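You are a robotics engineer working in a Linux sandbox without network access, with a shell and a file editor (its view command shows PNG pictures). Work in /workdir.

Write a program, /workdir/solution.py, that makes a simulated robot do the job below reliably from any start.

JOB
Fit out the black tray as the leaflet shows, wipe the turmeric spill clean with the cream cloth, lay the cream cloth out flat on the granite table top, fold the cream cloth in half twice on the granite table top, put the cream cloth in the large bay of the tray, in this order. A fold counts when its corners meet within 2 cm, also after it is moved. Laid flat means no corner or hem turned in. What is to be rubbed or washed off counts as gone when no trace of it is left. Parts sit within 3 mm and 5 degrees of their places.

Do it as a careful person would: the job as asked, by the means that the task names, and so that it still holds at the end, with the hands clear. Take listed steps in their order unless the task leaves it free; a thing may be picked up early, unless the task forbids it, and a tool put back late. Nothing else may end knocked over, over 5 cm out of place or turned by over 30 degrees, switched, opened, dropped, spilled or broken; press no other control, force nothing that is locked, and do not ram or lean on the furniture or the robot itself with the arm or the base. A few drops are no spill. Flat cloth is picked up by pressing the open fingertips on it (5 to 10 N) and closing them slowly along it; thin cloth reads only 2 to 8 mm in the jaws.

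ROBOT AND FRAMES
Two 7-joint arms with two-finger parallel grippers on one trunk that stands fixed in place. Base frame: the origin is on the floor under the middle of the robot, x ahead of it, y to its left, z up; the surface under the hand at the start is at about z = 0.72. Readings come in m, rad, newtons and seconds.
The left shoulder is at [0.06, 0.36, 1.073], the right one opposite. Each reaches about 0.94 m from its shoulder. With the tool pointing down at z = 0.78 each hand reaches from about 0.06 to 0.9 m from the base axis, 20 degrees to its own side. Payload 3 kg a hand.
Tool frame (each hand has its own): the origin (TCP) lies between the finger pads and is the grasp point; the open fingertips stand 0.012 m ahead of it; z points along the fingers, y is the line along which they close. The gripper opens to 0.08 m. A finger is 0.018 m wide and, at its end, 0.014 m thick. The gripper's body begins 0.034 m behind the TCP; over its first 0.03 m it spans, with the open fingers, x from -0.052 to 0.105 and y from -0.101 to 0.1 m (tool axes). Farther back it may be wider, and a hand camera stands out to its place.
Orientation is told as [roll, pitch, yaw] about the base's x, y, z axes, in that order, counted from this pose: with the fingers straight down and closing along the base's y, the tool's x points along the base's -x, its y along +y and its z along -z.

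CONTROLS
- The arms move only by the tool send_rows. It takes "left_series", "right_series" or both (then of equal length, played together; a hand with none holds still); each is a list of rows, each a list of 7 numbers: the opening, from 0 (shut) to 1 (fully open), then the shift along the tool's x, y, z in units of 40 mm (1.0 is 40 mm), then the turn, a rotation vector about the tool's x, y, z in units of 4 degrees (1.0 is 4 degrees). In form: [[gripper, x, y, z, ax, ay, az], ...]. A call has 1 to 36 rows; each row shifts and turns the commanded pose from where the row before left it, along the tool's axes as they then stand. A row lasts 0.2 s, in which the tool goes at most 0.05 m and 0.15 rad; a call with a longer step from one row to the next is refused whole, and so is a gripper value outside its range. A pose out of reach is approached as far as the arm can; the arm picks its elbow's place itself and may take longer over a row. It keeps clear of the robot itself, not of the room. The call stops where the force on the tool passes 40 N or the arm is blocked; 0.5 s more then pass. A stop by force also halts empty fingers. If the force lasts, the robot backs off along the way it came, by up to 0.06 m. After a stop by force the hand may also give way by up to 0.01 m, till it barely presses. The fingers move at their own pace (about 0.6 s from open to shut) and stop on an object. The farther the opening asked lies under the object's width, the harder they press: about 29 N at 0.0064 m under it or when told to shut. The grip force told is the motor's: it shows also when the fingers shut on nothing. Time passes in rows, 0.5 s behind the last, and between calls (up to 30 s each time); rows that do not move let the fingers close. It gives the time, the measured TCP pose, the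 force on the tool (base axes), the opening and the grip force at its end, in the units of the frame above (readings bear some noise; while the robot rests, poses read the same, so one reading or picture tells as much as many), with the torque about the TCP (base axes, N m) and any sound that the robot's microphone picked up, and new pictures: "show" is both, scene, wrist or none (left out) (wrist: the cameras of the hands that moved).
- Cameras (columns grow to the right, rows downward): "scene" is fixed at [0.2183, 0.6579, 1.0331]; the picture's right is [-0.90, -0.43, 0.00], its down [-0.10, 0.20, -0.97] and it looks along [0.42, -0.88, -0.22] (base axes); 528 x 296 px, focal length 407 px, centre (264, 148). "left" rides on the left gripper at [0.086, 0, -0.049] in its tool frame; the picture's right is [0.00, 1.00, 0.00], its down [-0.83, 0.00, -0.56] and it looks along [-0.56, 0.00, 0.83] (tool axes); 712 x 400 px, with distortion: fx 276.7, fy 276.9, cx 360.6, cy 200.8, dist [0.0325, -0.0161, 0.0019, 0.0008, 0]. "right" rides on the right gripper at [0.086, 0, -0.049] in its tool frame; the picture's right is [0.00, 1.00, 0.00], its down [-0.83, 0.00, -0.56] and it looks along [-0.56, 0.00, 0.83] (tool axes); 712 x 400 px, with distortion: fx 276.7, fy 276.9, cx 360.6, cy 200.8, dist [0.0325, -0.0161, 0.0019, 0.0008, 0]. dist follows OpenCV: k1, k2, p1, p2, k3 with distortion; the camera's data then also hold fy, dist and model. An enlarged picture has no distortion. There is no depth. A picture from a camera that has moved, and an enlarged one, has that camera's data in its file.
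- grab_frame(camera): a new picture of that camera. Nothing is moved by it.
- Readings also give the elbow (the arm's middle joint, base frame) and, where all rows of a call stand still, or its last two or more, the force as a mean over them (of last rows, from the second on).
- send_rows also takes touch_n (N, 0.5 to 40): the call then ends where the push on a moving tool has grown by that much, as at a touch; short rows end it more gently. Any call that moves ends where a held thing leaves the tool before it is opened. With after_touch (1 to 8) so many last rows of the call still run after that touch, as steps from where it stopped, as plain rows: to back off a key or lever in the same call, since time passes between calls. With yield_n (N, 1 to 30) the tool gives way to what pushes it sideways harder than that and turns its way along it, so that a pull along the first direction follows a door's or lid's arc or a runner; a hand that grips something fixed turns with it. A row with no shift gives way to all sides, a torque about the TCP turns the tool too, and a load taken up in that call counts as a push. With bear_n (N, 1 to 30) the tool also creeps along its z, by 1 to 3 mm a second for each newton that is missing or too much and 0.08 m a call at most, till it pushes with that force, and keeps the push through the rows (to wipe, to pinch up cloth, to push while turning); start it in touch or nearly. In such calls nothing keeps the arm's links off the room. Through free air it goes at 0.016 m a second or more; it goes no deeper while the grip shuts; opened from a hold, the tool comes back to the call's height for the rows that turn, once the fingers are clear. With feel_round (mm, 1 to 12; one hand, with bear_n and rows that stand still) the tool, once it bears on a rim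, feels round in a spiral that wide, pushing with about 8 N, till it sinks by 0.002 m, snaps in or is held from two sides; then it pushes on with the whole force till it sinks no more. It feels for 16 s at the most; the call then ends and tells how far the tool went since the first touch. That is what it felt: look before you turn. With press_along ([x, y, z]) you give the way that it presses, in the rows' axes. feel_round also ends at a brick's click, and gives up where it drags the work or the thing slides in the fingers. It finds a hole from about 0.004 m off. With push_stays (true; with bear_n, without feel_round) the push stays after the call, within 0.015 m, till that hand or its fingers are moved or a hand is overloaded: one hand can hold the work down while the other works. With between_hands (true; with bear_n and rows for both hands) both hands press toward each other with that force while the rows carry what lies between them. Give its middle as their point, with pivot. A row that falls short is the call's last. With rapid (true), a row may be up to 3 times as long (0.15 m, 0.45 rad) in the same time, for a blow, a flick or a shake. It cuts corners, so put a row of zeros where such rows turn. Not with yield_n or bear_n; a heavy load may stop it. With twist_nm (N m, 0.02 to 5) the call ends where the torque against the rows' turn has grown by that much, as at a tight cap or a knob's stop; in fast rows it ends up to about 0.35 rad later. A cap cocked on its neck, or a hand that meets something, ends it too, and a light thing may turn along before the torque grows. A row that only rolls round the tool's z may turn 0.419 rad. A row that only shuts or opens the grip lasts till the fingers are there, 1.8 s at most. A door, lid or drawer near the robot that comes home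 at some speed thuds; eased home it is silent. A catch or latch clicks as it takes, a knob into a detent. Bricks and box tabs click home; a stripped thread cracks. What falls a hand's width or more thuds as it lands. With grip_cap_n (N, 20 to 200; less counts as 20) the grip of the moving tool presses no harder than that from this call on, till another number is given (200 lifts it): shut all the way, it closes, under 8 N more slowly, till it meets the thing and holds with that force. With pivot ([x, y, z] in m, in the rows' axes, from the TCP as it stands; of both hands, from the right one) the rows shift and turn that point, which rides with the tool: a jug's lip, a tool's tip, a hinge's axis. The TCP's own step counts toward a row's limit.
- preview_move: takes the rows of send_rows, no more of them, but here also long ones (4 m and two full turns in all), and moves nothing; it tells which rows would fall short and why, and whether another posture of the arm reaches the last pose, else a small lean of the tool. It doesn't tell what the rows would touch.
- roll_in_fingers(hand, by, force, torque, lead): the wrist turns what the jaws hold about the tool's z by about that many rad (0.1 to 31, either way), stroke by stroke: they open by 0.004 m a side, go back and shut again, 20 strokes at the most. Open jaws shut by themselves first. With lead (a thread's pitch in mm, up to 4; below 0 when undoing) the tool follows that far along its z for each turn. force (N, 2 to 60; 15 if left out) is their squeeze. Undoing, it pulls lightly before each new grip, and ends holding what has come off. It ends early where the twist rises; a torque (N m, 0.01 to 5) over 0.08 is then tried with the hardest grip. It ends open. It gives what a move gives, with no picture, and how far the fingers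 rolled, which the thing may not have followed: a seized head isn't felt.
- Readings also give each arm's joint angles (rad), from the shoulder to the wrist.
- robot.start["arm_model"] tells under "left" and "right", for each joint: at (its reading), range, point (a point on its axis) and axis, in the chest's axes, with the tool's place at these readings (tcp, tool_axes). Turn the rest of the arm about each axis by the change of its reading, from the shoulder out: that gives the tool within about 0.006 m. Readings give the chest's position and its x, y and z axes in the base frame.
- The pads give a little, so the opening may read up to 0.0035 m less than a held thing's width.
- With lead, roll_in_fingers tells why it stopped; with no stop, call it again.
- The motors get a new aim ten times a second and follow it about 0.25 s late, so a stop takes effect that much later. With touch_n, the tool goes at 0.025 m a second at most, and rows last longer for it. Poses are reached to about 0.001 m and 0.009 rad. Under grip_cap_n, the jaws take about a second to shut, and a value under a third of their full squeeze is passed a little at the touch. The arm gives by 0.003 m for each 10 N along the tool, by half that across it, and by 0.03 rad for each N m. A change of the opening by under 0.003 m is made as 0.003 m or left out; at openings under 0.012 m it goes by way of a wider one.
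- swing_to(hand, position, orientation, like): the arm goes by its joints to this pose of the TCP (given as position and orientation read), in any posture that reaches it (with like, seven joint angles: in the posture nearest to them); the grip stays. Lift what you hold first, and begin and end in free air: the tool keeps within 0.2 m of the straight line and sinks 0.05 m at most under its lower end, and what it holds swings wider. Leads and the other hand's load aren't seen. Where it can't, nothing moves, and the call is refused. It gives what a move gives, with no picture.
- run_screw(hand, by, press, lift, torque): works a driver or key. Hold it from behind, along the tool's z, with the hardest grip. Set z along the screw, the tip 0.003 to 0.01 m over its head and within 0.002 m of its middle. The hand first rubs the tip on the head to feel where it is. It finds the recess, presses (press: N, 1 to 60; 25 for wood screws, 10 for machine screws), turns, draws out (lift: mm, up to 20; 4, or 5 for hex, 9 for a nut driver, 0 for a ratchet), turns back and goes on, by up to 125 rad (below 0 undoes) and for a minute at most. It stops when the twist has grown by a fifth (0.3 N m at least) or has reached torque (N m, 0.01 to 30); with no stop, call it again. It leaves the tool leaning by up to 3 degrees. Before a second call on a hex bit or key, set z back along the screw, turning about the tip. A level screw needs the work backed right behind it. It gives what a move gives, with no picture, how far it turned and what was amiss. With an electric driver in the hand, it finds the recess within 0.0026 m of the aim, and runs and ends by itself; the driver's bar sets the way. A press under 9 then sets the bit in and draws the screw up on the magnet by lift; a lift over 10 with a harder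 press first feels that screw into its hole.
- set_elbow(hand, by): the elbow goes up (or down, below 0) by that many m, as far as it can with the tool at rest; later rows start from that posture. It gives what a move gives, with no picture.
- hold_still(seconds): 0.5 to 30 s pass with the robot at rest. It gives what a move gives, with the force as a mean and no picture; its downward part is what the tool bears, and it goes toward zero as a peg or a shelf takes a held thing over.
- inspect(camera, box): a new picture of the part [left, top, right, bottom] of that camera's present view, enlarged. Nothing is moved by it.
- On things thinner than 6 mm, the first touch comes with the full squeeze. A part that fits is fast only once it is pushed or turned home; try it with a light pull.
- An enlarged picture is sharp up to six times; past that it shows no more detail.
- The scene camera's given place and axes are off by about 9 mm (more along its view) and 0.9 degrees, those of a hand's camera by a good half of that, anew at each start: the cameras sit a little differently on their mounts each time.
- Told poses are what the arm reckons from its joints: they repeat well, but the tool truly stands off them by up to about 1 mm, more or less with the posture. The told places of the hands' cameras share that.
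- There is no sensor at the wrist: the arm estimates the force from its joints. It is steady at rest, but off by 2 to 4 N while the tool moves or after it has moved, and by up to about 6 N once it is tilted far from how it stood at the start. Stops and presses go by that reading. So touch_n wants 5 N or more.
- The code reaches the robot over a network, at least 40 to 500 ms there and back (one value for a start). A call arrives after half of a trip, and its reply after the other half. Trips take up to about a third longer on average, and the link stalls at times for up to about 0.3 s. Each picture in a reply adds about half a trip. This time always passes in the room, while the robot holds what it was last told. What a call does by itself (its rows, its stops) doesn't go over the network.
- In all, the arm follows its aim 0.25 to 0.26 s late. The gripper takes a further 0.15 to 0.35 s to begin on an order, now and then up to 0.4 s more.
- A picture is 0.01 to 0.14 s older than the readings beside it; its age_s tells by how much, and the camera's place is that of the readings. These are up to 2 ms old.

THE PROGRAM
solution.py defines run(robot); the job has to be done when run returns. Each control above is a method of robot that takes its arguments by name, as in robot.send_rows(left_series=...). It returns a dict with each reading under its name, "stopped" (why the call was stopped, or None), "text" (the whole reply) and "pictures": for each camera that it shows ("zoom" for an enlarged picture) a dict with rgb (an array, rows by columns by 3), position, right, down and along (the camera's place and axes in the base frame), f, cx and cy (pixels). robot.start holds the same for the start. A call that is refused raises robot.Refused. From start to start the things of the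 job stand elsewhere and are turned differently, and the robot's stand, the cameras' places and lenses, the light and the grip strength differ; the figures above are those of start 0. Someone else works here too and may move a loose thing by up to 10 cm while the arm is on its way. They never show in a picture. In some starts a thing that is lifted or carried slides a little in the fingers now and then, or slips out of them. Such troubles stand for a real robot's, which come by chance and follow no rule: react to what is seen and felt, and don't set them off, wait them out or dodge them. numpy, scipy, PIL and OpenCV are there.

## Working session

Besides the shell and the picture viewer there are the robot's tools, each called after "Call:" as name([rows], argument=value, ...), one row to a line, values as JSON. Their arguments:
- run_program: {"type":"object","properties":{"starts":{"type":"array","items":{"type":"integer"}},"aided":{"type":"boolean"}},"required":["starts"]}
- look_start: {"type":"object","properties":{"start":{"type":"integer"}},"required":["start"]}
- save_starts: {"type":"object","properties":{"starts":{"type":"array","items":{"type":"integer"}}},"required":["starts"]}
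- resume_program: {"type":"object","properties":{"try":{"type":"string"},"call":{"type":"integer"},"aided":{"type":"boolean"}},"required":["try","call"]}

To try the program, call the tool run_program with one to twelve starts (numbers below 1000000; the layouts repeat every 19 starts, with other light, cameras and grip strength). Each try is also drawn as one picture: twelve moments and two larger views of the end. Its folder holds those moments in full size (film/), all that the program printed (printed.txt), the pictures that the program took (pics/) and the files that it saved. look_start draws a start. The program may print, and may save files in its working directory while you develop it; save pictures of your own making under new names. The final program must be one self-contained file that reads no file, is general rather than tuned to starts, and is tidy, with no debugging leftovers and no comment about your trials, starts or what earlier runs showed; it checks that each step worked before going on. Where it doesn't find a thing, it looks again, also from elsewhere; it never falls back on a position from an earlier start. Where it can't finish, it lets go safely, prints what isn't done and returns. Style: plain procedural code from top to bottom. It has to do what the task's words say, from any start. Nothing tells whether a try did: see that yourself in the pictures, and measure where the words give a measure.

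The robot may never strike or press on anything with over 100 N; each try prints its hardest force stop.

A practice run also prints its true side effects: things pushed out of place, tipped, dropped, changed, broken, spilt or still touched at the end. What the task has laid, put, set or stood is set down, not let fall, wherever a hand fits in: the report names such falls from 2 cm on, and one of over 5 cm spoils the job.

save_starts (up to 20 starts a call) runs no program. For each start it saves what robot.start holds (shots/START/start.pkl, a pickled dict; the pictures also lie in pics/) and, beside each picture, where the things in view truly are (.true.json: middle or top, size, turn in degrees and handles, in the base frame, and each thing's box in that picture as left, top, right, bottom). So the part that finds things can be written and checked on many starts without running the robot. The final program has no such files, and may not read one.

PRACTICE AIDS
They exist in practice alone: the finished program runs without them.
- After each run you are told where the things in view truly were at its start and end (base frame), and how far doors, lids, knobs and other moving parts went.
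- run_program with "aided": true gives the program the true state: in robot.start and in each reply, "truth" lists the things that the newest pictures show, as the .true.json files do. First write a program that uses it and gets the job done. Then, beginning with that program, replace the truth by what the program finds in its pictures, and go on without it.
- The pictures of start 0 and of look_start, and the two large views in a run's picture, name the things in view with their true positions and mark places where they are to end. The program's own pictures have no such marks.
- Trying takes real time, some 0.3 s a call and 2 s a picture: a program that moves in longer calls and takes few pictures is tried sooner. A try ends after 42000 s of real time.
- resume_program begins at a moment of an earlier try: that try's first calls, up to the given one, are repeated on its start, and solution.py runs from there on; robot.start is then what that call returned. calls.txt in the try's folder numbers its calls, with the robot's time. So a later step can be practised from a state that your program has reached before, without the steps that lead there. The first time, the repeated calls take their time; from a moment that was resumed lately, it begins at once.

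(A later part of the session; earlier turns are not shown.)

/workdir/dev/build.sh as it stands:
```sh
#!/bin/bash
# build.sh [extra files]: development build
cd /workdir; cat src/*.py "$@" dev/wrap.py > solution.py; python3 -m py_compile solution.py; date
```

```bash
cd /workdir && cat src/50_cloth.py && cat src/40_see.py
```

```text
# ---------------------------------------------------------------- handling the cloth

STROKE = TABLE + TIP + 0.005            # TCP height at which the fingertips catch a flap


def room():
    """The x of the leaflet's front and the y of the tray's left side."""
    front = placed(state["leaflet"], [(0, side * LEAFLET_HALF, 0) for side in (1, -1)])
    return front[:, 0].min(), placed(state["tray"], standing_box(TRAY_SIZE))[:, 1].max()


def has_room(point):
    """Whether the hands can work all round a point on the table."""
    front, tray_side = room()
    return 0.42 < point[0] < front - 0.2 and tray_side + 0.2 < point[1] < 0.4


def press_margin(hand, points):
    """How well a hand can press on all of some points; below zero it cannot."""
    spans = np.linalg.norm(np.array(points) - shoulder(hand)[:2], axis=1)
    return min(0.785 - spans.max(), 0.3 * (spans.min() - 0.33))


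def best_hand(points):
    return max(HANDS, key=lambda hand: press_margin(hand, points))


def come_down(cloth, spots, height=TABLE + TIP + 0.006):
    """Lower hands to their spots (xy, axes, opening), unless the cloth has been moved."""
    for hand, (_, _, width) in spots.items():
        state["grip"][hand] = width
    if not travel({hand: (at(xy, HOVER), axes) for hand, (xy, axes, _) in spots.items()}):
        return False
    return cloth_in_place(cloth, next(iter(spots))) and follow(
        {hand: [(at(xy, height), axes)] for hand, (xy, axes, _) in spots.items()}, 0.08, settle=1)


def within_reach(hand, point):
    home = shoulder(hand)[:2]
    return home + (point - home) * min(1, 0.775 / np.linalg.norm(point - home))


def slide_cloth(cloth, route, width=0.06, force=8):
    """Press two fingertips on the cloth and take it along a route of (xy, turn so far)."""
    hand = best_hand([xy for xy, _ in route])
    home = shoulder(hand)[:2]
    yaw = heading(route[0][0] + route[-1][0] - 2 * home) - SIDE[hand] * np.pi / 4 - route[-1][1] / 2
    if not come_down(cloth, {hand: (route[0][0], tool(yaw), width)}):
        return False
    play({hand: [pose(hand)] * 5}, bear_n=force)
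    height = pose(hand)[0][2]
    arrived = follow({hand: [(at(xy, height), tool(yaw + turn)) for xy, turn in route[1:]]},
                     speed=0.12, bear_n=force)
    state["cloth"] = pose(hand)[0][:2] + spin(route[-1][1])[:2, :2] @ (state["cloth"] - route[0][0])
    return arrived


def shift_cloth(cloth, mark, goal, turn):
    """Slide the cloth so that a mark on it comes to a goal, or as near as one hand can."""
    start = cloth["centre"]
    if depth_in(cloth, start)[0] < 0.045:
        start = to_world(MAP, np.unravel_index(cloth["depth"].argmax(), MAP["shape"]))
    end = goal + spin(turn)[:2, :2] @ (start - mark)
    if press_margin(best_hand([start, end]), [start, end]) < 0:
        end = np.array([0.55, 0.05])
    home = shoulder(best_hand([start, end]))[:2]
    halfway = (start + end) / 2 - home
    halfway *= max(1, min(0.46 / np.linalg.norm(halfway), 1 + 0.4 * np.linalg.norm(end - start)))
    width = np.clip(2 * depth_in(cloth, start)[0] - 0.05, 0.0, 0.06)
    slide_cloth(cloth, [(start, 0), (home + halfway, turn / 2), (end, turn)], width)


def stroke_open(cloth, way, depth):
    """Sweep the fingertips outward under a turned-in corner."""
    fold = outermost(cloth["outline"], way, 0.012)
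    start, end = fold - (depth + 0.005) * way, fold + 0.8 * depth * way
    hand = best_hand([start, end])
    yaw = easy_yaw(hand, fold, heading(way))
    if come_down(cloth, {hand: (start, tool(yaw), 0.004)}, STROKE):
        move(hand, at(end, STROKE), speed=0.12)
        state["cloth"] = state["cloth"] + 0.5 * depth * way


def bar(stations, speed=0.2, **options):
    """Move both hands as the ends of a bar, through stations (middle, z, way, span, lean)."""
    return follow({hand: [(at(middle + SIDE[hand] * span / 2 * left_of(direction(way)), z),
                           tipped(tool(way - SIDE[hand] * np.pi / 2), direction(way), lean))
                          for middle, z, way, span, lean in stations] for hand in HANDS},
                  speed, **options)


def bar_now():
    left, right = (pose(hand)[0][:2] for hand in HANDS)
    return (left + right) / 2, heading(left - right) - np.pi / 2, np.linalg.norm(left - right)


def swing_cloth(cloth, goal, turn):
    """Slide and turn the open cloth with both hands, which leaves no ripples in it."""
    span, way = 0.22, -turn / 2
    spots = {hand: (cloth["centre"] + SIDE[hand] * span / 2 * left_of(direction(way)),
                    tool(way - SIDE[hand] * np.pi / 2), 0.04) for hand in HANDS}
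    if (depth_in(cloth, [xy for xy, _, _ in spots.values()]).min() < 0.035
            or min(press_margin(hand, [spots[hand][0]]) for hand in HANDS) < 0):
        shift_cloth(cloth, cloth["centre"], goal, turn)
    elif come_down(cloth, spots):
        play({hand: [pose(hand)] * 5 for hand in HANDS}, bear_n=8)
        bar([(cloth["centre"] + share * (goal - cloth["centre"]), pose("left")[0][2],
              way + share * turn, span, 0) for share in np.arange(1, 7) / 6], speed=0.12, bear_n=8)
        state["cloth"] = goal


def pinch_corners(cloth, left, right, ahead, width):
    """Pinch up the cloth beside two corners, so far ahead of them; both hands or none."""
    across = unit(left - right)
    spots = {hand: (corner - SIDE[hand] * 0.016 * across - ahead * left_of(across),
                    tool(heading(-SIDE[hand] * across)), width)
             for hand, corner in zip(HANDS, (left, right))}
    if not come_down(cloth, spots):
        return False
    play({hand: [pose(hand)] * 6 for hand in HANDS}, bear_n=8, grip_cap_n=200)
    for _ in range(3):
        if set_jaws(HANDS, 0.0, rows=int(max(map(opening, HANDS)) / 0.006) + 2, bear_n=8):
            break
    log("WIDTH", *map(opening, HANDS))
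    if all(map(holds_cloth, HANDS)):
        follow({hand: [(pose(hand)[0] + 0.015 * UP, pose(hand)[1])] for hand in HANDS}, speed=0.06)
    log("WIDTH", *map(opening, HANDS))
    if all(map(holds_cloth, HANDS)):
        return True
    set_jaws(HANDS, width, rows=1)
    return False


def lay_down():
    """Set down whatever the hands still hold of the cloth, drawing it out as it sinks."""
    holding = [hand for hand in HANDS if holds_cloth(hand)]
    if holding:
        x, _, z = pose(holding[0])[0]
        step = np.array([np.clip(room()[0] - 0.16 - x, 0, z - STROKE), 0, STROKE + 0.02 - z])
        follow({hand: [(pose(hand)[0] + step, pose(hand)[1])] for hand in holding}, speed=0.15)
        state["cloth"] = pose(holding[0])[0][:2] - step[:2] / 2
    set_jaws(HANDS, 0.05, rows=1)


def hang_and_drape():
    """Let the cloth hang open from both hands, then draw it out on the table, held hem first."""
    middle, way, span = bar_now()
    top = np.array([min(0.75, room()[0] - 0.08), middle[1]])
    stations = [(middle + 0.08 * direction(way), TABLE + 0.16, way, span, 0)]
    for back, height, lean in ((0.04, 0.36, 0), (0, 0.36, 0), (0.04, 0.325, 0), (0.12, 0.27, 0),
                               (0.31, 0.06, 0.5), (0.345, 0.04, 0.5), (0.345, 0.1, 0.25)):
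        stations.append((top - (back, 0), TABLE + height, 0, span + 0.002, lean))
    if bar(stations[:3], settle=4) and bar(stations[3:-1], settle=1):
        set_jaws(HANDS, 0.05, rows=1)
        bar(stations[-1:], speed=0.12)
        state["cloth"] = top - (0.2, 0)
    else:
        lay_down()


# ---------------------------------------------------------------- wiping

def plan_wipe(cloth, low, high):
    """Where to press on the cloth and how to turn it, so that it stays clear of everything
    while that point goes over a box on the table."""
    front, tray_side = room()
    points = to_world(MAP, 7 * np.argwhere(cloth["depth"][::7, ::7] > 0.55 * cloth["depth"].max()))
    options = []
    for turn in np.linspace(-1.6, 1.6, 17):
        reach = (cloth["outline"][::6] - points[:, None]) @ spin(turn)[:2, :2].T
        excess = np.c_[high[0] + reach[..., 0].max(1) - front + 0.02,
                       (0.29, tray_side + 0.02) - low - reach.min(1)]
        costs = (5 * excess.clip(0).sum(1) + np.linalg.norm(points - cloth["centre"], axis=1)
                 + 0.01 * abs(turn))
        options.append((costs.min(), points[costs.argmin()], turn))
    log("wipe plan", min(options, key=lambda option: option[0]), cloth["centre"], low, high)
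    return min(options, key=lambda option: option[0])[1:]


def scrub(low, high):
    """Rub the cloth to and fro over a box on the table, then slide it off to the left."""
    xs = np.linspace(low[0], high[0], int((high[0] - low[0]) / 0.02) + 2)
    lanes = [np.array([x, y]) for x in xs for y in (high[1], low[1], high[1])]
    hand = "left" if press_margin("left", lanes) > 0 else best_hand(lanes)
    aside = within_reach(hand, np.array([0.56, high[1] + 0.17]))
    for _ in range(5):
        cloth = scan_cloth()
        press, turn = plan_wipe(cloth, low, high)
        if press_margin(hand, [press]) < 0:
            shift_cloth(cloth, press, (lanes[0] + aside) / 2, turn)
        elif slide_cloth(cloth, [(press, 0)] + [(xy, turn) for xy in lanes + [aside]], 0.03, 15):
            return
    raise RuntimeError("the cloth could not be rubbed over the spill")


def wipe_spill():
    for spot in ((0.58, room()[1] + 0.22), (0.6, 0.25), (0.6, -0.25), (0.42, 0.0)):
        stain = find_stain(look_down_on(spot), spot, (0.2, 0.3), 0.12)
        if len(stain) > 100:
            break
    else:
        raise RuntimeError("the spill was not found")
    stain = stain[np.linalg.norm(stain - np.median(stain, axis=0), axis=1) < 0.12]
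    spot, half = (stain.min(0) + stain.max(0)) / 2, np.ptp(stain, axis=0) / 2 + 0.04
    for _ in range(4):
        scrub(stain.min(0) - 0.015, stain.max(0) + 0.015)
        stain = find_stain(look_down_on(spot, 0.18), spot, half, 0.07)
        if not len(stain):
            return
    raise RuntimeError("traces of the spill are left")


# ---------------------------------------------------------------- laying the cloth flat

def work_place():
    """Where the open cloth can be turned right round."""
    front, tray_side = room()
    return np.array([min(0.585, front - 0.26), max(0.1, tray_side + 0.3)])


def lies_flat(cloth, yaw):
    """Whether the cloth shows sides of full length and four sharp corners."""
    corners = corners_of(cloth, yaw)
    sides = np.linalg.norm(corners - np.roll(corners, -1, axis=0), axis=1)
    log("flat", np.round(1000 * (sides - np.tile(SHEET, 2))), (sides > 0.15).all() and np.round([1000 * bluntness(cloth, c) for c in corners]), corners.round(3).tolist())
    return ((sides > np.tile(SHEET, 2) - 0.018).all()
            and max(bluntness(cloth, corner) for corner in corners) < 0.008)


def open_by_hem(cloth, yaw, ideal, may_stroke):
    """Take one step toward hanging the cloth by its best hem; tells which step it was."""
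    front, tray_side = room()
    corners = corners_of(cloth, yaw)
    lacks = [shortfall(cloth, corner) for corner in ideal]
    turns = [wrap(np.pi / 2 - heading(ideal[i - 1] - ideal[i])) for i in range(4)]
    right = min(range(4), key=lambda i: max(lacks[i - 1][0], lacks[i][0], 0.02)
                + 0.04 * (i % 2) + 0.002 * abs(turns[i]))
    hem, turn = (ideal[right - 1] + ideal[right]) / 2, turns[right]
    goal = np.array([min(0.47, front - 0.375), max(0.04, tray_side + 0.24)])
    depth, way = max(lacks[right - 1], lacks[right], key=lambda lack: lack[0])
    wide_open = max(lack for lack, _ in lacks) < 0.1
    if depth > 0.035 and may_stroke and has_room(outermost(cloth["outline"], way, 0.012)):
        stroke_open(cloth, way, min(depth + 0.01, 0.1))
        return "stroke"
    if abs(turn) > (0.35 if wide_open else 1.7):
        swing_cloth(cloth, work_place(), np.clip(turn, -1.75, 1.75))
    elif np.abs((hem - goal) * (1, 0.5)).max() > 0.025 or abs(turn) > 0.35:
        if wide_open:
            swing_cloth(cloth, goal + spin(turn)[:2, :2] @ (cloth["centre"] - hem), turn)
        else:
            shift_cloth(cloth, hem, goal, turn)
    elif pinch_corners(cloth, *spread_apart(corners[right - 1], corners[right]), 0.028, 0.045):
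        hang_and_drape()
        return "drape"
    return None


def spread_apart(left, right):
    """Two points, moved apart if need be so that there is room for both hands."""
    more = max(0, 0.16 - np.linalg.norm(left - right)) / 2 * unit(left - right)
    return left + more, right - more


def lay_flat():
    """Open the cloth out, its length across the robot's front; gives its outline."""
    strokes = 0
    for _ in range(24):
        cloth = scan_cloth()
        yaw, ideal = fit_sheet(cloth)
        turn = wrap(np.pi / 2 - yaw + 0.3, np.pi) - 0.3
        log("sheet", cloth["centre"], yaw, [round(shortfall(cloth, c)[0], 3) for c in ideal], strokes)
        if not lies_flat(cloth, yaw):
            step = open_by_hem(cloth, yaw, ideal, strokes < 2)
            strokes = 0 if step == "drape" else strokes + (step == "stroke")
        elif np.abs((cloth["centre"] - work_place()) * (1, 0.6)).max() > 0.025 or abs(turn) > 0.18:
            swing_cloth(cloth, work_place(), turn)
        else:
            return cloth
    raise RuntimeError("the cloth would not lie flat")


# ---------------------------------------------------------------- seeing cloth, spill and edge

SHEET = np.array([0.354, 0.279])        # the cloth, laid out
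CLOTH_TOP = TABLE + 0.003
MAP = make_grid((0.58, 0.05), (0.39, 0.81), 0.0015)
CORNER_SIGNS = np.array([[1, 1], [-1, 1], [-1, -1], [1, -1]])


def warmth(rgb):
    """Cream, red and turmeric are warm; the granite, its shadows and its glare are not."""
    return rgb[..., 0] - rgb[..., 2]


def cloth_cells(view):
    """Which cells of the map a view shows as cloth, which as its red band, and which at all."""
    bare = {**view, "rgb": np.where(leaflet_shade(view, 0.004)[..., None], np.float32(1), view["rgb"])}
    rgb, seen = top_view(bare, MAP, CLOTH_TOP)
    red = coloured(rgb, "red") & seen
    rgb = blur(rgb, 0.8)
    warm = seen & (warmth(rgb) > 0.07 + 0.04 * rgb[..., 2])
    sure = morph(red | warm & (rgb[..., 2] > 1.35), cv2.MORPH_OPEN, 1)
    return warm & morph(sure, cv2.MORPH_DILATE, 5), red, seen


def largest_sheet(cells):
    """The largest patch of cloth, with its black stripes filled in."""
    patches = blobs(morph(morph(cells, cv2.MORPH_CLOSE, 10), cv2.MORPH_OPEN, 1), 2000)
    return ndimage.binary_fill_holes(patches[0]) if patches else None


def middle_of(cells):
    points = to_world(MAP, np.argwhere(cells))
    return (points.min(0) + points.max(0)) / 2


def note_cloth(views):
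    mask = largest_sheet(np.any([cloth_cells(view)[0] for view in views], axis=0))
    state["cloth"] = None if mask is None else middle_of(mask)


def look_down_on(spot, height=0.32):
    """A picture from above a spot on the table, by the hand on that side."""
    hand = "left" if spot[1] > 0.0 else "right"
    position, axes = at(spot, TABLE + height), tool(0, 0.3)
    position[0] = np.clip(position[0], 0.4, state["leaflet"][0][0] - 0.06)
    while not reachable(hand, position, axes) and position[0] > 0.4:
        position[:2] += 0.01 * unit(shoulder(hand)[:2] - position[:2])
    state["grip"][hand] = JAW
    travel({hand: (position, axes)})
    return look(hand)


def scan_cloth():
    """The cloth's outline, from as many views above it as it takes to see all of it."""
    places = [(0.55, 0.25), (0.55, -0.15), (0.5, 0.55), (0.7, 0.3), (0.55, -0.45)]
    spot, mask = state["cloth"], None
    found, red, seen = np.zeros((3, *MAP["shape"]), bool)
    for _ in range(5):
        news = cloth_cells(look_down_on(places.pop(0) if spot is None else spot))
        found, red, seen = [old | new & ~seen for old, new in zip((found, red, seen), news)]
        mask, spot = largest_sheet(found), None
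        if mask is None:
            continue
        cuts = blobs(morph(mask, cv2.MORPH_DILATE, 3) & ~seen, 4)
        if not cuts:
            break
        spot = middle_of(cuts[0])
    if mask is None:
        raise RuntimeError("the cloth was not found")
    state["cloth"] = middle_of(mask)
    return describe_cloth(mask, red)


def describe_cloth(mask, red):
    contour = max(cv2.findContours(mask.astype(np.uint8), cv2.RETR_EXTERNAL,
                                   cv2.CHAIN_APPROX_NONE)[0], key=len)
    inside, outside = (cv2.distanceTransform(cells.astype(np.uint8), cv2.DIST_L2, 5)
                       for cells in (mask, ~mask))
    return {"outline": to_world(MAP, contour[:, 0, ::-1]), "depth": (inside - outside) * MAP["step"],
            "centre": to_world(MAP, np.argwhere(mask).mean(0)),
            "red": to_world(MAP, np.argwhere(red & mask))}


def depth_in(cloth, points):
    """How far points lie inside the cloth's outline."""
    cells = to_cells(MAP, np.reshape(points, (-1, 2)))
    return ndimage.map_coordinates(cloth["depth"], cells.T, order=1, mode="nearest")


def cloth_in_place(cloth, hand):
    """Whether a hand that hovers over the cloth still sees it where it was."""
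    view = look(hand)
    found, _, seen = cloth_cells(view)
    distance = np.linalg.norm(grid_points(MAP) - view["position"][:2], axis=2)
    slant = distance / (view["position"][2] - TABLE)
    gone = ~morph(found | ~seen, cv2.MORPH_DILATE, 8) & (cloth["depth"] > 0.002 + 0.004 * slant)
    come = found & (cloth["depth"] < -0.01 - 0.025 * slant)
    log("unmoved", [int(np.sum(c & (slant < 2.2))) for c in (gone, come)])
    return np.sum((gone | come) & (slant < 2.2)) * MAP["step"] ** 2 < 0.0005


def outermost(points, way, band=0.002):
    """The middle of those points that reach farthest in a direction."""
    reach = points @ unit(way)
    return points[reach > reach.max() - band].mean(0) + 0.002 * unit(way)


def corners_of(cloth, yaw):
    """The outline's four corners, anticlockwise from the one ahead and to the left of a yaw."""
    return np.array([outermost(cloth["outline"], way) for way in CORNER_SIGNS @ spin(yaw)[:2, :2].T])


def spot_corner(hand, corner, way):
    """Where a hand's camera now shows a corner that lay about there and points that way."""
    points = to_world(MAP, np.argwhere(cloth_cells(look(hand))[0]))
    points = points[np.linalg.norm(points - corner, axis=1) < 0.045]
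    return outermost(points, way) if len(points) > 50 else corner


def spot_hem(hand, corner):
    """The y at which a hand's camera shows the right-hand hem that runs ahead from a corner."""
    grid = make_grid(corner + (0.025, 0), (0.012, 0.04), 0.0005)
    warm = warmth(top_view(look(hand), grid, CLOTH_TOP)[0]).mean(0)
    return to_world(grid, (0, np.sum(warm < (2 * warm[0] + warm[-1]) / 3)))[1]


def spot_red_edge(hand, place):
    """How far in x the top of the hanging cloth's red edge has swung away from a place."""
    x, z = np.meshgrid(np.arange(-0.08, 0.08, 0.001), np.arange(-0.09, 0.04, 0.001))
    rgb, seen = sample(look(hand), place + np.dstack([x, 0 * x, z]))
    red = morph(coloured(rgb, "red") & seen, cv2.MORPH_OPEN, 1)
    log("redtop", z[red].max(initial=-1))
    return x[red & (z > z[red].max() - 0.03)].mean() if red.any() else 0.0


def fit_sheet(cloth):
    """The yaw of the open sheet that best explains an outline, and where its corners would be."""
    best, most = None, -np.inf
    for yaw in np.radians(np.arange(0, 180, 1.5)):
        axes = spin(yaw)[:2, :2]
        outline, red = cloth["outline"][::2] @ axes, cloth["red"][::66] @ axes
        for signs in CORNER_SIGNS:
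            centre = signs * (np.percentile(outline * signs, 97, axis=0) - SHEET / 2)
            outside = (abs(outline - centre) - SHEET / 2).max(1)
            score = (np.exp(-(outside / 0.012) ** 2).sum() - 3 * np.sum(outside > 0.025)
                     + np.sum(abs(red[:, 1] - centre[1]) < 0.035))
            if score > most:
                best, most = (yaw, (centre + CORNER_SIGNS * SHEET / 2) @ axes.T), score
    return best


def shortfall(cloth, corner):
    """How far the outline stays back from where a corner should be, and the way out to it."""
    ways = circle(1.0, count=120)[:, :2]
    gaps = ways @ corner - (cloth["outline"] @ ways.T).max(0)
    return gaps.max(), ways[gaps.argmax()]


def bluntness(cloth, corner):
    """How far a corner falls short of the point where the hems beside it would meet."""
    first = np.linalg.norm(cloth["outline"] - corner, axis=1).argmin()
    outline = np.roll(cloth["outline"], -first, axis=0)
    normals, levels = [], []
    for half in np.array_split(outline, 2):
        hem = half[abs(np.linalg.norm(half - corner, axis=1) - 0.06) < 0.03]
        normals.append(np.linalg.svd(hem - hem.mean(0))[2][1])
        levels.append(normals[-1] @ hem.mean(0))
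    return -depth_in(cloth, np.linalg.lstsq(np.array(normals), levels, rcond=None)[0])[0]


def folded_yaw(cloth):
    """The direction from a folded cloth's open side to the red band on its first crease."""
    angle = np.radians(cv2.minAreaRect(cloth["outline"].astype(np.float32))[2])
    to_red = cloth["red"].sum(0) - len(cloth["red"]) * cloth["centre"]
    return max(angle + np.arange(4) * np.pi / 2, key=lambda yaw: direction(yaw) @ to_red)


def find_stain(view, spot, half, faintest):
    """The points of bare table round a spot that are tinted with turmeric."""
    cloth = morph(morph(cloth_cells(view)[0], cv2.MORPH_CLOSE, 10), cv2.MORPH_DILATE, 10)
    points = np.dstack([grid_points(MAP), np.full(MAP["shape"], TABLE)])
    tray = placed(state["tray"], standing_box(TRAY_SIZE * [1, 1, 2], 0.012))
    clear = view["clear"] & ~leaflet_shade(view, 0.015) & ~silhouette(view, tray)
    rgb, seen = sample({**view, "clear": clear}, points)
    bare = morph(seen, cv2.MORPH_ERODE, 3) & ~cloth & (abs(points[..., :2] - spot) < half).all(2)
    tint = blur(warmth(rgb) / np.maximum(rgb.mean(2), 1), 1.5)
    stained = bare & (tint > np.median(tint[bare]) + faintest)
    log("stain", stained.sum(), bare.sum(), np.percentile(tint[bare], [0, 1, 50, 99, 99.9, 100]))
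    return points[morph(stained, cv2.MORPH_OPEN, 1)][:, :2]


def find_table_edge():
    """The y of the table's left edge: only the table top looks the same from two places."""
    grid = make_grid((0.47, 0.62), (0.09, 0.28), 0.001)
    edge, speckles = 0.55, []
    for x, back in ((0.44, 0.1), (0.5, 0.03), (0.46, 0.05), (0.5, 0.02)):
        travel({"left": (np.array([x, edge - back, TABLE + 0.17]), tool(0, 0.3))})
        rgb, seen = top_view(look("left"), grid)
        speckles.append(np.gradient(blur(np.log(rgb.mean(2) + 0.01), 1), axis=0).clip(-0.02, 0.02) * seen)
        if len(speckles) > 1:
            a, b = speckles[-2:]
            likeness = (a * b).sum(0) / np.sqrt((a * a).sum(0) * (b * b).sum(0) + 1e-12)
            best = np.percentile(likeness, 90)
            before, edge = edge, to_world(grid, (0, np.cumsum(likeness - 0.4 * best).argmax() + 1))[1]
            log("edge", edge, best)
            if len(speckles) > 2 and abs(edge - before) < 0.01 and best > 0.25:
                return edge
    raise RuntimeError("the table's edge was not found")
```

```bash
cd /workdir && sed -n 140,175p dev/xl2.py; ls runs | tail -60 | tr '\n' ' '; ls runs | grep -E '^0(38|5[4-9]|6[0-6])'
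```

```text
    return cloth_truth('put')[:,:2]
def arc_fold(x,Y,g,HH,ZE,R1,rate=0.8):
    h='left'; d=np.array([0,-1.0]); p=np.array([x,Y+0.005]); z=TABLE+0.003
    def P(a): u=(1-np.cos(a))/2; return tip_pose(p+(g-p)*u,z+HH*np.sin(a)+ZE*u,d,-1.1+min(1.1+R1,a*rate))
    A=np.linspace(0,np.pi,9)
    follow({h:[P(a) for a in A[1:5]]},0.1); cloth_truth('up'); look(h)
    follow({h:[P(a) for a in A[5:]]},0.1); cloth_truth('laid',h)
    set_jaws([h],0.04,rows=2); move(h,pose(h)[0]-0.04*pose(h)[1][:,2],speed=0.08); return cloth_truth('rel',h)[:,:2]
def fold_two(Y,B,SHORT,HH=0.09,ZE=0.028,R1=0.6):
    h='left'; c=cloth_truth('top')[:,:2]; x=c[1,0]+B; c=edge_clamp(x,Y); n,f=(c[1]+c[2])/2,(c[0]+c[3])/2
    return arc_fold(x,Y,np.array([f[0]+B,f[1]+SHORT]),HH,ZE,R1)
def stow(q,W,LIFT,ZP=0.736,bay=np.array([0.6025,-0.485])):
    "q: middle of the crease's outer edge, crease toward -y"
    h='right'; A=tool(0); p=q+[0,W/2-0.006]
    down(h,p,A,ZP,W); cloth_truth('down',h); n=int(W/0.008)
    for _ in range(3):
        w=opening(h); P=pose(h)[0]
        if play({h:[(P+[0,(w/2-0.003)*np.clip((i-0.5)/n,0,1),0],A,w*max(0,1-i/n)) for i in range(1,n+3)]}): break
    log('WIDTH',opening(h)); cloth_truth('held',h); p=pose(h)[0][:2]; g=np.array([bay[0],bay[1]-0.092+(p-q)[1]])
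    follow({h:[(at(p-[0,0.015],ZP+LIFT),A),(at([bay[0],bay[1]+0.06],ZP+LIFT),A)]},0.08); cloth_truth('rim',h)
    follow({h:[(at([bay[0],bay[1]-0.0],0.76),A),(at(g-[0,0.012],0.748),A),(at(g,0.744),A)]},0.06,settle=1); cloth_truth('in',h)
    set_jaws([h],0.05,rows=3); rise(h,0.8,0.08); state['grip'][h]=JAW; move(h,(0.57,-0.485,0.9),tool(0,0.3),settle=1); cloth_truth('stowed',h)
def arc_fold(x,Y,g,HH,ZE,R1,rate=0.8,yawf=0,leanf=0):
    h='left'; d=np.array([0,-1.0]); p=np.array([x,Y+0.005])
    def P(a):
        u=(1-np.cos(a))/2; z=0.003+HH*np.sin(a)+ZE*u
        r=min(R1,a*rate-1.1,0.427+np.arcsin(np.clip((z-0.012)/0.111,-1,1)))
        A=spin(-yawf*np.sin(a)**0.5)@tilted(tool(0,-leanf*np.sin(a)),d,r)
        return at(p+(g-p)*u,TABLE+z)-TIP*A[:,2],A
    A=np.linspace(0,np.pi-1e-6,13)
    follow({h:[P(a) for a in A[1:8]]},0.1); cloth_truth('up',h)
    follow({h:[P(a) for a in A[8:]]},0.1); cloth_truth('laid',h)
    set_jaws([h],0.04,rows=2); move(h,pose(h)[0]-0.04*pose(h)[1][:,2],speed=0.08); return cloth_truth('rel')[:,:2]
def path_fold(x,Y,g,P,wopen=0.04):
    "P: (share, tip height, roll, yaw)"
    h='left'; d=np.array([0,-1.0]); p=np.array([x,Y+0.005]); Q=[]
048_start209 049_start209 050_start209 051_start209 052_start38 053_start38 054_start38 055_start209 056_start209 057_start209 058_start209 059_start209 060_start209 061_start209 062_start209 063_start209 064_start38 065_start209 066_start38 067_start38 068_start1 068_start10 068_start13 068_start14 068_start15 068_start16 068_start2 068_start3 068_start5 068_start6 068_start8 068_start9 069_start114 069_start133 069_start152 069_start171 069_start190 069_start209 069_start228 069_start247 069_start38 069_start57 069_start76 069_start95 070_start1 071_start1 072_start1 073_start1 074_start381 074_start382 074_start383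 074_start384 074_start386 074_start387 074_start390 074_start391 074_start392 074_start397 074_start398 074_start9 038_start209
054_start38
055_start209
056_start209
057_start209
058_start209
059_start209
060_start209
061_start209
062_start209
063_start209
064_start38
065_start209
066_start38
```

```bash
cd /workdir; for r in 038_start209 055_start209 056_start209 060_start209; do echo "=== $r"; ls runs/$r | head -20 | tr '\n' ' '; echo; tail -n 22 runs/$r/solution.py | cut -c1-260; done
```

```text
=== 038_start209
calls.pkl calls.txt film film.png log.txt pics printed.txt solution.py 
        d['pictures']={c:{k:v for k,v in p.items() if k!='rgb'} for c,p in (r.get('pictures') or {}).items()}
        _pk.dump((name,kw,d),s._f); s._f.flush()
        for x in r.get('truth') or []: s.T[x['name']]=x
        if 'time' in r and name!='start':
            hs=[h for h in ('left','right') if h+'_series' in kw or kw.get('hand')==h]
            log('  #%d'%s.n,r['time'],name[:5],{k:v for k,v in kw.items() if 'series' not in k and k not in('position','orientation','like')} or '',*['%s %s %s F%s w%s'%(h[0].upper(),r[h+'_position'],r[h+'_orientation'],r[h+'_contact_force'],r[h+'_grip_width']
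        elif name!='start': log('  #%d'%s.n,name,kw.get('camera',''))
    def __getattr__(s,name):
        f=getattr(s._r,name)
        def g(**kw):
            r=f(**kw); s.n+=1; s._keep(name,kw,r); return r
        return g
_run=run
def run(robot):
    spy=_Spy(robot)
    try: _run(spy)
    except Exception:
        log(_tb.format_exc()); raise
    finally: log('wall',_tm.time()-spy.t0)

def dump_state():
    _pk.dump({k:v for k,v in state.items() if k not in ('robot','reading')},open('state_%d.pkl'%state['robot'].n,'wb'))
=== 055_start209
calls.pkl calls.txt film film.png log.txt pics printed.txt solution.py 
        d['pictures']={c:{k:v for k,v in p.items() if k!='rgb'} for c,p in (r.get('pictures') or {}).items()}
        _pk.dump((name,kw,d),s._f); s._f.flush()
        for x in r.get('truth') or []: s.T[x['name']]=x
        if 'time' in r and name!='start':
            hs=[h for h in ('left','right') if h+'_series' in kw or kw.get('hand')==h]
            log('  #%d'%s.n,r['time'],name[:5],{k:v for k,v in kw.items() if 'series' not in k and k not in('position','orientation','like')} or '',*['%s %s %s F%s w%s'%(h[0].upper(),r[h+'_position'],r[h+'_orientation'],r[h+'_contact_force'],r[h+'_grip_width']
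        elif name!='start': log('  #%d'%s.n,name,kw.get('camera',''))
    def __getattr__(s,name):
        f=getattr(s._r,name)
        def g(**kw):
            r=f(**kw); s.n+=1; s._keep(name,kw,r); return r
        return g
_run=run
def run(robot):
    spy=_Spy(robot)
    try: _run(spy)
    except Exception:
        log(_tb.format_exc()); raise
    finally: log('wall',_tm.time()-spy.t0)

def dump_state():
    _pk.dump({k:v for k,v in state.items() if k not in ('robot','reading')},open('state_%d.pkl'%state['robot'].n,'wb'))
=== 056_start209
calls.pkl calls.txt film film.png log.txt pics printed.txt solution.py 
        d['pictures']={c:{k:v for k,v in p.items() if k!='rgb'} for c,p in (r.get('pictures') or {}).items()}
        _pk.dump((name,kw,d),s._f); s._f.flush()
        for x in r.get('truth') or []: s.T[x['name']]=x
        if 'time' in r and name!='start':
            hs=[h for h in ('left','right') if h+'_series' in kw or kw.get('hand')==h]
            log('  #%d'%s.n,r['time'],name[:5],{k:v for k,v in kw.items() if 'series' not in k and k not in('position','orientation','like')} or '',*['%s %s %s F%s w%s'%(h[0].upper(),r[h+'_position'],r[h+'_orientation'],r[h+'_contact_force'],r[h+'_grip_width']
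        elif name!='start': log('  #%d'%s.n,name,kw.get('camera',''))
    def __getattr__(s,name):
        f=getattr(s._r,name)
        def g(**kw):
            r=f(**kw); s.n+=1; s._keep(name,kw,r); return r
        return g
_run=run
def run(robot):
    spy=_Spy(robot)
    try: _run(spy)
    except Exception:
        log(_tb.format_exc()); raise
    finally: log('wall',_tm.time()-spy.t0)

def dump_state():
    _pk.dump({k:v for k,v in state.items() if k not in ('robot','reading')},open('state_%d.pkl'%state['robot'].n,'wb'))
=== 060_start209
calls.pkl calls.txt film film.png log.txt pics printed.txt solution.py 
        d['pictures']={c:{k:v for k,v in p.items() if k!='rgb'} for c,p in (r.get('pictures') or {}).items()}
        _pk.dump((name,kw,d),s._f); s._f.flush()
        for x in r.get('truth') or []: s.T[x['name']]=x
        if 'time' in r and name!='start':
            hs=[h for h in ('left','right') if h+'_series' in kw or kw.get('hand')==h]
            log('  #%d'%s.n,r['time'],name[:5],{k:v for k,v in kw.items() if 'series' not in k and k not in('position','orientation','like')} or '',*['%s %s %s F%s w%s'%(h[0].upper(),r[h+'_position'],r[h+'_orientation'],r[h+'_contact_force'],r[h+'_grip_width']
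        elif name!='start': log('  #%d'%s.n,name,kw.get('camera',''))
    def __getattr__(s,name):
        f=getattr(s._r,name)
        def g(**kw):
            r=f(**kw); s.n+=1; s._keep(name,kw,r); return r
        return g
_run=run
def run(robot):
    spy=_Spy(robot)
    try: _run(spy)
    except Exception:
        log(_tb.format_exc()); raise
    finally: log('wall',_tm.time()-spy.t0)

def dump_state():
    _pk.dump({k:v for k,v in state.items() if k not in ('robot','reading')},open('state_%d.pkl'%state['robot'].n,'wb'))
```

```bash
cd /workdir && for r in 038_start209 055_start209 056_start209 060_start209; do echo "=== $r"; ( [ -f runs/$r/log.txt ] && tail -n 14 runs/$r/log.txt || tail -n 14 runs/$r/printed.txt ) | cut -c1-230; done; cat dev/exp.py; cat dev/z1.py; sed -n 1,40p dev/xl2.py | cut -c1-220
```

```text
=== 038_start209
  #54 grab_frame right
TRUTH held [[0.683, -0.164, 0.721], [0.677, -0.172, 0.726], [0.682, -0.159, 0.724], [0.682, -0.161, 0.723]] 0.23 0.76  
  #55 180.3 send_  R [0.6026, -0.4249, 0.7779] [0.005, 0.007, 0.0] F[-0.2, 1.0, -0.5] w0.0045 
  #56 grab_frame right
TRUTH rim [[0.669, -0.313, 0.722], [0.659, -0.323, 0.726], [0.661, -0.309, 0.724], [0.668, -0.309, 0.723]] 0.21 0.793  
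  #57 183.9 send_  R [0.6027, -0.5312, 0.7457] [-0.002, -0.005, 0.0] F[1.3, -3.6, 3.0] w0.0045 
  #58 grab_frame right
TRUTH in [[0.668, -0.41, 0.728], [0.658, -0.418, 0.731], [0.655, -0.402, 0.728], [0.662, -0.403, 0.728]] 0.24 0.765  
  #59 186.1 send_  R [0.6023, -0.53, 0.7444] [-0.002, -0.003, 0.002] F[1.1, -0.9, 0.6] w0.0504 
  #60 187.5 send_  R [0.6019, -0.5306, 0.7999] [-0.002, -0.003, 0.0] F[1.0, -0.8, -1.6] w0.0504 
  #61 188.9 send_  R [0.5703, -0.4848, 0.9001] [-0.004, 0.295, 0.0] F[0.8, -0.6, -0.3] w0.0801 
  #62 grab_frame right
TRUTH stowed [[0.668, -0.411, 0.728], [0.661, -0.418, 0.731], [0.657, -0.402, 0.729], [0.662, -0.404, 0.728]] 0.26 0.764  
wall 420.33423018455505
=== 055_start209
  #29 grab_frame right
TRUTH held [[0.684, -0.121, 0.723], [0.679, -0.123, 0.721], [0.681, -0.122, 0.727], [0.679, -0.126, 0.724]] 0.27 0.745  
  #30 189.7 send_  R [0.6024, -0.4246, 0.7785] [-0.004, -0.005, 0.002] F[1.0, 0.4, 0.7] w0.0 
  #31 grab_frame right
TRUTH rim [[0.684, -0.121, 0.723], [0.679, -0.123, 0.721], [0.681, -0.123, 0.727], [0.679, -0.126, 0.724]] 0.27 0.745  
  #32 193.3 send_  R [0.6025, -0.5301, 0.7435] [0.003, 0.0, 0.001] F[0.8, -1.5, 0.1] w0.0 
  #33 grab_frame right
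TRUTH in [[0.684, -0.121, 0.723], [0.679, -0.123, 0.721], [0.681, -0.123, 0.727], [0.679, -0.126, 0.724]] 0.27 0.745  
  #34 195.8 send_  R [0.6026, -0.5303, 0.7437] [0.003, 0.0, 0.001] F[0.8, -1.4, 0.0] w0.0501 
  #35 197.2 send_  R [0.6025, -0.5304, 0.8009] [0.003, -0.001, 0.001] F[1.5, -1.1, -0.3] w0.0501 
  #36 198.7 send_  R [0.5705, -0.4847, 0.8996] [-0.005, 0.297, -0.002] F[0.3, -1.5, -0.6] w0.0801 
  #37 grab_frame right
TRUTH stowed [[0.684, -0.121, 0.723], [0.679, -0.123, 0.721], [0.681, -0.123, 0.727], [0.679, -0.126, 0.724]] 0.27 0.745  
wall 244.00301694869995
=== 056_start209
  #7 grab_frame right
TRUTH held [[0.679, -0.142, 0.723], [0.674, -0.145, 0.721], [0.676, -0.148, 0.728], [0.674, -0.149, 0.725]] 0.24 0.749  
  #8 191.3 send_  R [0.6015, -0.4237, 0.7758] [-0.002, 0.005, 0.002] F[0.9, 0.2, -0.6] w0.0025 
  #9 grab_frame right
TRUTH rim [[0.662, -0.256, 0.727], [0.658, -0.259, 0.721], [0.66, -0.289, 0.728], [0.654, -0.287, 0.726]] 0.25 0.78  
  #10 195.1 send_  R [0.6031, -0.538, 0.7447] [0.0, -0.003, 0.002] F[0.9, -1.1, 0.1] w0.0025 
  #11 grab_frame right
TRUTH in [[0.656, -0.381, 0.763], [0.652, -0.381, 0.757], [0.661, -0.399, 0.731], [0.649, -0.396, 0.733]] 0.26 0.763  
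  #12 197.7 send_  R [0.6032, -0.5381, 0.7449] [0.0, -0.003, 0.002] F[0.7, -0.8, -0.2] w0.0694 
  #13 199.1 send_  R [0.6033, -0.5375, 0.8006] [0.001, -0.003, 0.002] F[0.6, -1.0, -0.5] w0.0694 
  #14 200.5 send_  R [0.5702, -0.4854, 0.9002] [-0.004, 0.302, -0.002] F[1.3, -0.6, 0.2] w0.0795 
  #15 grab_frame right
TRUTH stowed [[0.656, -0.381, 0.763], [0.652, -0.381, 0.757], [0.661, -0.398, 0.731], [0.649, -0.396, 0.733]] 0.26 0.763  
wall 193.4521086215973
=== 060_start209
  #9 grab_frame right
TRUTH held [[0.682, -0.13, 0.723], [0.677, -0.133, 0.721], [0.68, -0.143, 0.73], [0.676, -0.136, 0.724]] 0.24 0.754  
  #10 192.9 send_  R [0.6019, -0.4256, 0.7771] [0.0, -0.002, -0.002] F[0.9, -0.4, 0.2] w0.0064 
  #11 grab_frame right
TRUTH rim [[0.666, -0.279, 0.723], [0.662, -0.282, 0.721], [0.674, -0.302, 0.728], [0.66, -0.287, 0.725]] 0.24 0.792  
  #12 196.9 send_  R [0.6042, -0.5257, 0.7448] [-0.002, -0.005, -0.002] F[2.4, -0.4, 4.0] w0.007 
  #13 grab_frame scene
TRUTH in [[0.662, -0.384, 0.735], [0.659, -0.384, 0.725], [0.675, -0.408, 0.729], [0.657, -0.392, 0.733]] 0.24 0.764  
  #14 200.4 send_  R [0.6039, -0.5257, 0.7453] [-0.004, -0.003, 0.0] F[1.0, -1.0, -0.9] w0.0798 
  #15 201.8 send_  R [0.6026, -0.5259, 0.7976] [-0.004, -0.003, 0.0] F[1.1, -0.2, 0.1] w0.0798 
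  #16 203.2 send_  R [0.5702, -0.4857, 0.8696] [0.002, 0.307, 0.0] F[0.0, -0.1, -0.7] w0.0798 
  #17 grab_frame right
TRUTH stowed [[0.662, -0.384, 0.735], [0.659, -0.384, 0.725], [0.675, -0.407, 0.73], [0.657, -0.392, 0.733]] 0.26 0.755  
wall 339.38727164268494
# exp.py EXP.py...: development build for cloth-only experiments; variant = index of the start in 38,57,...
import sys,pickle,subprocess
K=[pickle.load(open(f'shots/{19*k}/start.pkl','rb'))['left_position'] for k in range(2,14)]
open('/tmp/res.py','w').write('''

def variant(robot):
    begin(robot)
    for h in HANDS: state['mount'][h]=np.zeros(6); state['grey'][h]=np.ones(3)*85
    return int(np.linalg.norm(np.array(%r)-robot.start['left_position'],axis=1).argmin())
def cloth_truth(tag='',cam='scene'):
    r=state['robot'].grab_frame(camera=cam); t=state['robot'].T['cream cloth']
    log('TRUTH',tag,t['own_corners'],t['lies_open'],t['top_z'],{k:v for k,v in t.items() if k not in ('centre','own_corners','lies_open','top_z','name','corners')} or '', '' if any('cloth' in x['name'] for x in r['truth']) else 'STALE')
    return np.array(t['own_corners'])
'''%[list(map(float,k)) for k in K]+''.join(open(f).read() for f in sys.argv[1:]))
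subprocess.run(['dev/build.sh','/tmp/res.py'])
def drape_back(lean,z,wopen,mode):
    middle, way, span = bar_now()
    top = np.array([min(0.75, room()[0] - 0.08), middle[1]])
    s=span+0.002
    st=[(middle + 0.08 * direction(way), TABLE + 0.16, way, span, 0),(top-(0.04,0),TABLE+0.36,0,s,0),(top,TABLE+0.36,0,s,0)]
    if not bar(st,settle=4): lay_down(); return
    peek('hung')
    cut=state['A']-0.028
    end=top-(0.345-cut,0)
    st=[(top-(0.04,0),TABLE+0.325-cut,0,s,0),(top-(0.12,0),TABLE+0.27-cut,0,s,0),(end+(0.035,0),TABLE+0.06+cut,0,s,lean)]
    if cut>0.005: st+=[(end-(cut*0.6,0),TABLE+z+cut,0,s,lean)]
    st+=[(end,TABLE+z,0,s,lean)]
    if not bar(st,settle=1): lay_down(); return
    peek('landed')
    if mode=='press':
        play({h:[pose(h)]*4 for h in HANDS},bear_n=5)
        ws=np.linspace(0.012,wopen,6)
        play({h:[(pose(h)[0]-(w/2,0,0),pose(h)[1],w) for w in list(ws)+[wopen]*2] for h in HANDS},bear_n=5)
        end=end-(wopen/2,0)
    else: set_jaws(HANDS,wopen,rows=1)
    bar([(end, TABLE + 0.1, 0, span, lean/2)], speed=0.12)
    state["cloth"] = end + (0.15, 0)
VAR=[(0.028,0.045,0.3,0.03,0.05,''),(0.028,0.045,0,0.018,0.08,''),(0.028,0.045,0,0.018,0.06,'press'),(0.028,0.045,0.5,0.04,0.05,''),
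     (0.028,0.045,0.3,0.02,0.08,''),(0.017,0.04,0.3,0.025,0.08,''),(0.017,0.04,0,0.018,0.08,''),(0.063,0.045,0.3,0.025,0.08,''),
     (0.063,0.045,0,0.018,0.06,'press'),(0.045,0.045,0.3,0.025,0.08,''),(0.045,0.045,0,0.018,0.06,'press'),(0.028,0.045,0.15,0.05,0.08,'')]
def run(robot):
    v=variant(robot)
    calibrate(); 
    if state['tray'] is None: locate_tray()
    A,W,*P=VAR[v]; state['A']=A; log('VAR',VAR[v])
    g=globals(); pc=pinch_corners
    g['pinch_corners']=lambda c,l,r,a,w: pc(c,l,r,A,W)
    g['hang_and_drape']=lambda: drape_back(*P)
    n=0; left=2
    for _ in range(9):
        cloth=scan_cloth(); yaw,ideal=fit_sheet(cloth)
        log("sheet", cloth["centre"], yaw, [round(shortfall(cloth, c)[0], 3) for c in ideal], n)
        if n>=3: break
        if n:
            c=corners_of(cloth,0)
            if pinch_corners(cloth,c[1],c[2],0,0): hang_and_drape()
            n+=1
        else:
            step=open_by_hem(cloth,yaw,ideal,left); left-=step=='stroke'; n+=step=='drape'
def tilted(A,d,a):
    return Rotation.from_rotvec(a*at(left_of(d),0)).as_matrix()@A
def pinch(G,w=0.05,F=8,hover=0.79):
    for h in G: state['grip'][h]=w; rise(h,hover)
    follow({h:[(at(p,hover),A)] for h,(p,A) in G.items()})
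    follow({h:[(at(p,0.738),A)] for h,(p,A) in G.items()},speed=0.08,settle=1)
    play({h:[(at(p,pose(h)[0][2]),A)]*6 for h,(p,A) in G.items()},bear_n=F)
    for _ in range(3):
        if set_jaws(list(G),0.0,rows=int(np.ceil(max(opening(h) for h in G)/0.006))+1,bear_n=F): break
    log('WIDTH',*[opening(h) for h in G])
    return min(opening(h) for h in G)
def two(pl,pr,w=0.045,F=8):
    y=heading(pl-pr)-np.pi/2
    return pinch({'left':(pl,tool(y-np.pi/2)),'right':(pr,tool(y+np.pi/2))},w,F)>0.001
def bar(H,P,speed=0.2,settle=0):
    "waypoints (xy,z,way,span,lean)"
    return follow({h:[(at(np.array(p)+SIDE[h]*s/2*direction(a+np.pi/2),z),tilted(tool(a-SIDE[h]*np.pi/2),direction(a),l)) for p,z,a,s,l in P] for h in H},speed,settle)
def barnow(H):
    if len(H)==1: return pose(H[0])[0][:2],tool_yaw(pose(H[0])[1])+SIDE[H[0]]*np.pi/2,0
    l,r=pose('left')[0],pose('right')[0]; m=(l+r)/2
    return m[:2],heading(l-r)-np.pi/2,np.linalg.norm(l-r)+0.002
def corners2(l,r,a=0.028,b=0.016):
    e=unit(l-r); n=-left_of(e)
    return l-b*e+a*n,r+b*e+a*n
def down(h,p,A,z,w=0.0):
    state['grip'][h]=w; rise(h,0.79); move(h,at(p,0.79),A); move(h,at(p,z),speed=0.08,settle=1)
def sweep(h,p,d,L,z=0.737):
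    down(h,p,tool(easy_yaw(h,p,heading(d))),z,0.004); move(h,at(p+L*d,z),speed=0.12); rise(h,0.8)
def topshot(Y,tag,X=0.52):
    follow({'left':[(np.array([X,Y+0.03,1.0]),tool(-0.0,0.3))],'right':[(np.array([0.42,-0.22,0.9]),tool(1.2))]},settle=1)
    return cloth_truth(tag,'left')[:,:2]
def slide(h,p,q,turn,w=0.06,F=8):
    y0=heading(p-shoulder(h)[:2])-SIDE[h]*np.pi/4-turn/2
    down(h,p,tool(y0),0.738,w); play({h:[pose(h)]*5},bear_n=F)
    move(h,at(q,pose(h)[0][2]),tool(y0+turn),speed=0.12,bear_n=F); rise(h,0.8)
def stretch(Y=0.13,lean=0.3,zend=0.75,wopen=0.04):
    H=HANDS; p,a,s=barnow(H)
    if not bar(H,[(p+0.05*direction(a),0.88,a,s,0),((0.46,Y),1.08,0,s,0),((0.33,Y),1.08,0,s,0)],settle=4): raise RuntimeError('lost')
    bar(H,[((0.37,Y),1.045,0,s,0),((0.45,Y),0.99,0,s,0),((0.65,Y),zend+0.03,0,s,lean),((0.685,Y),zend,0,s,lean)])
    set_jaws(H,wopen,rows=1); bar(H,[((0.71,Y),0.82,0,s,lean/2)],0.12)
```

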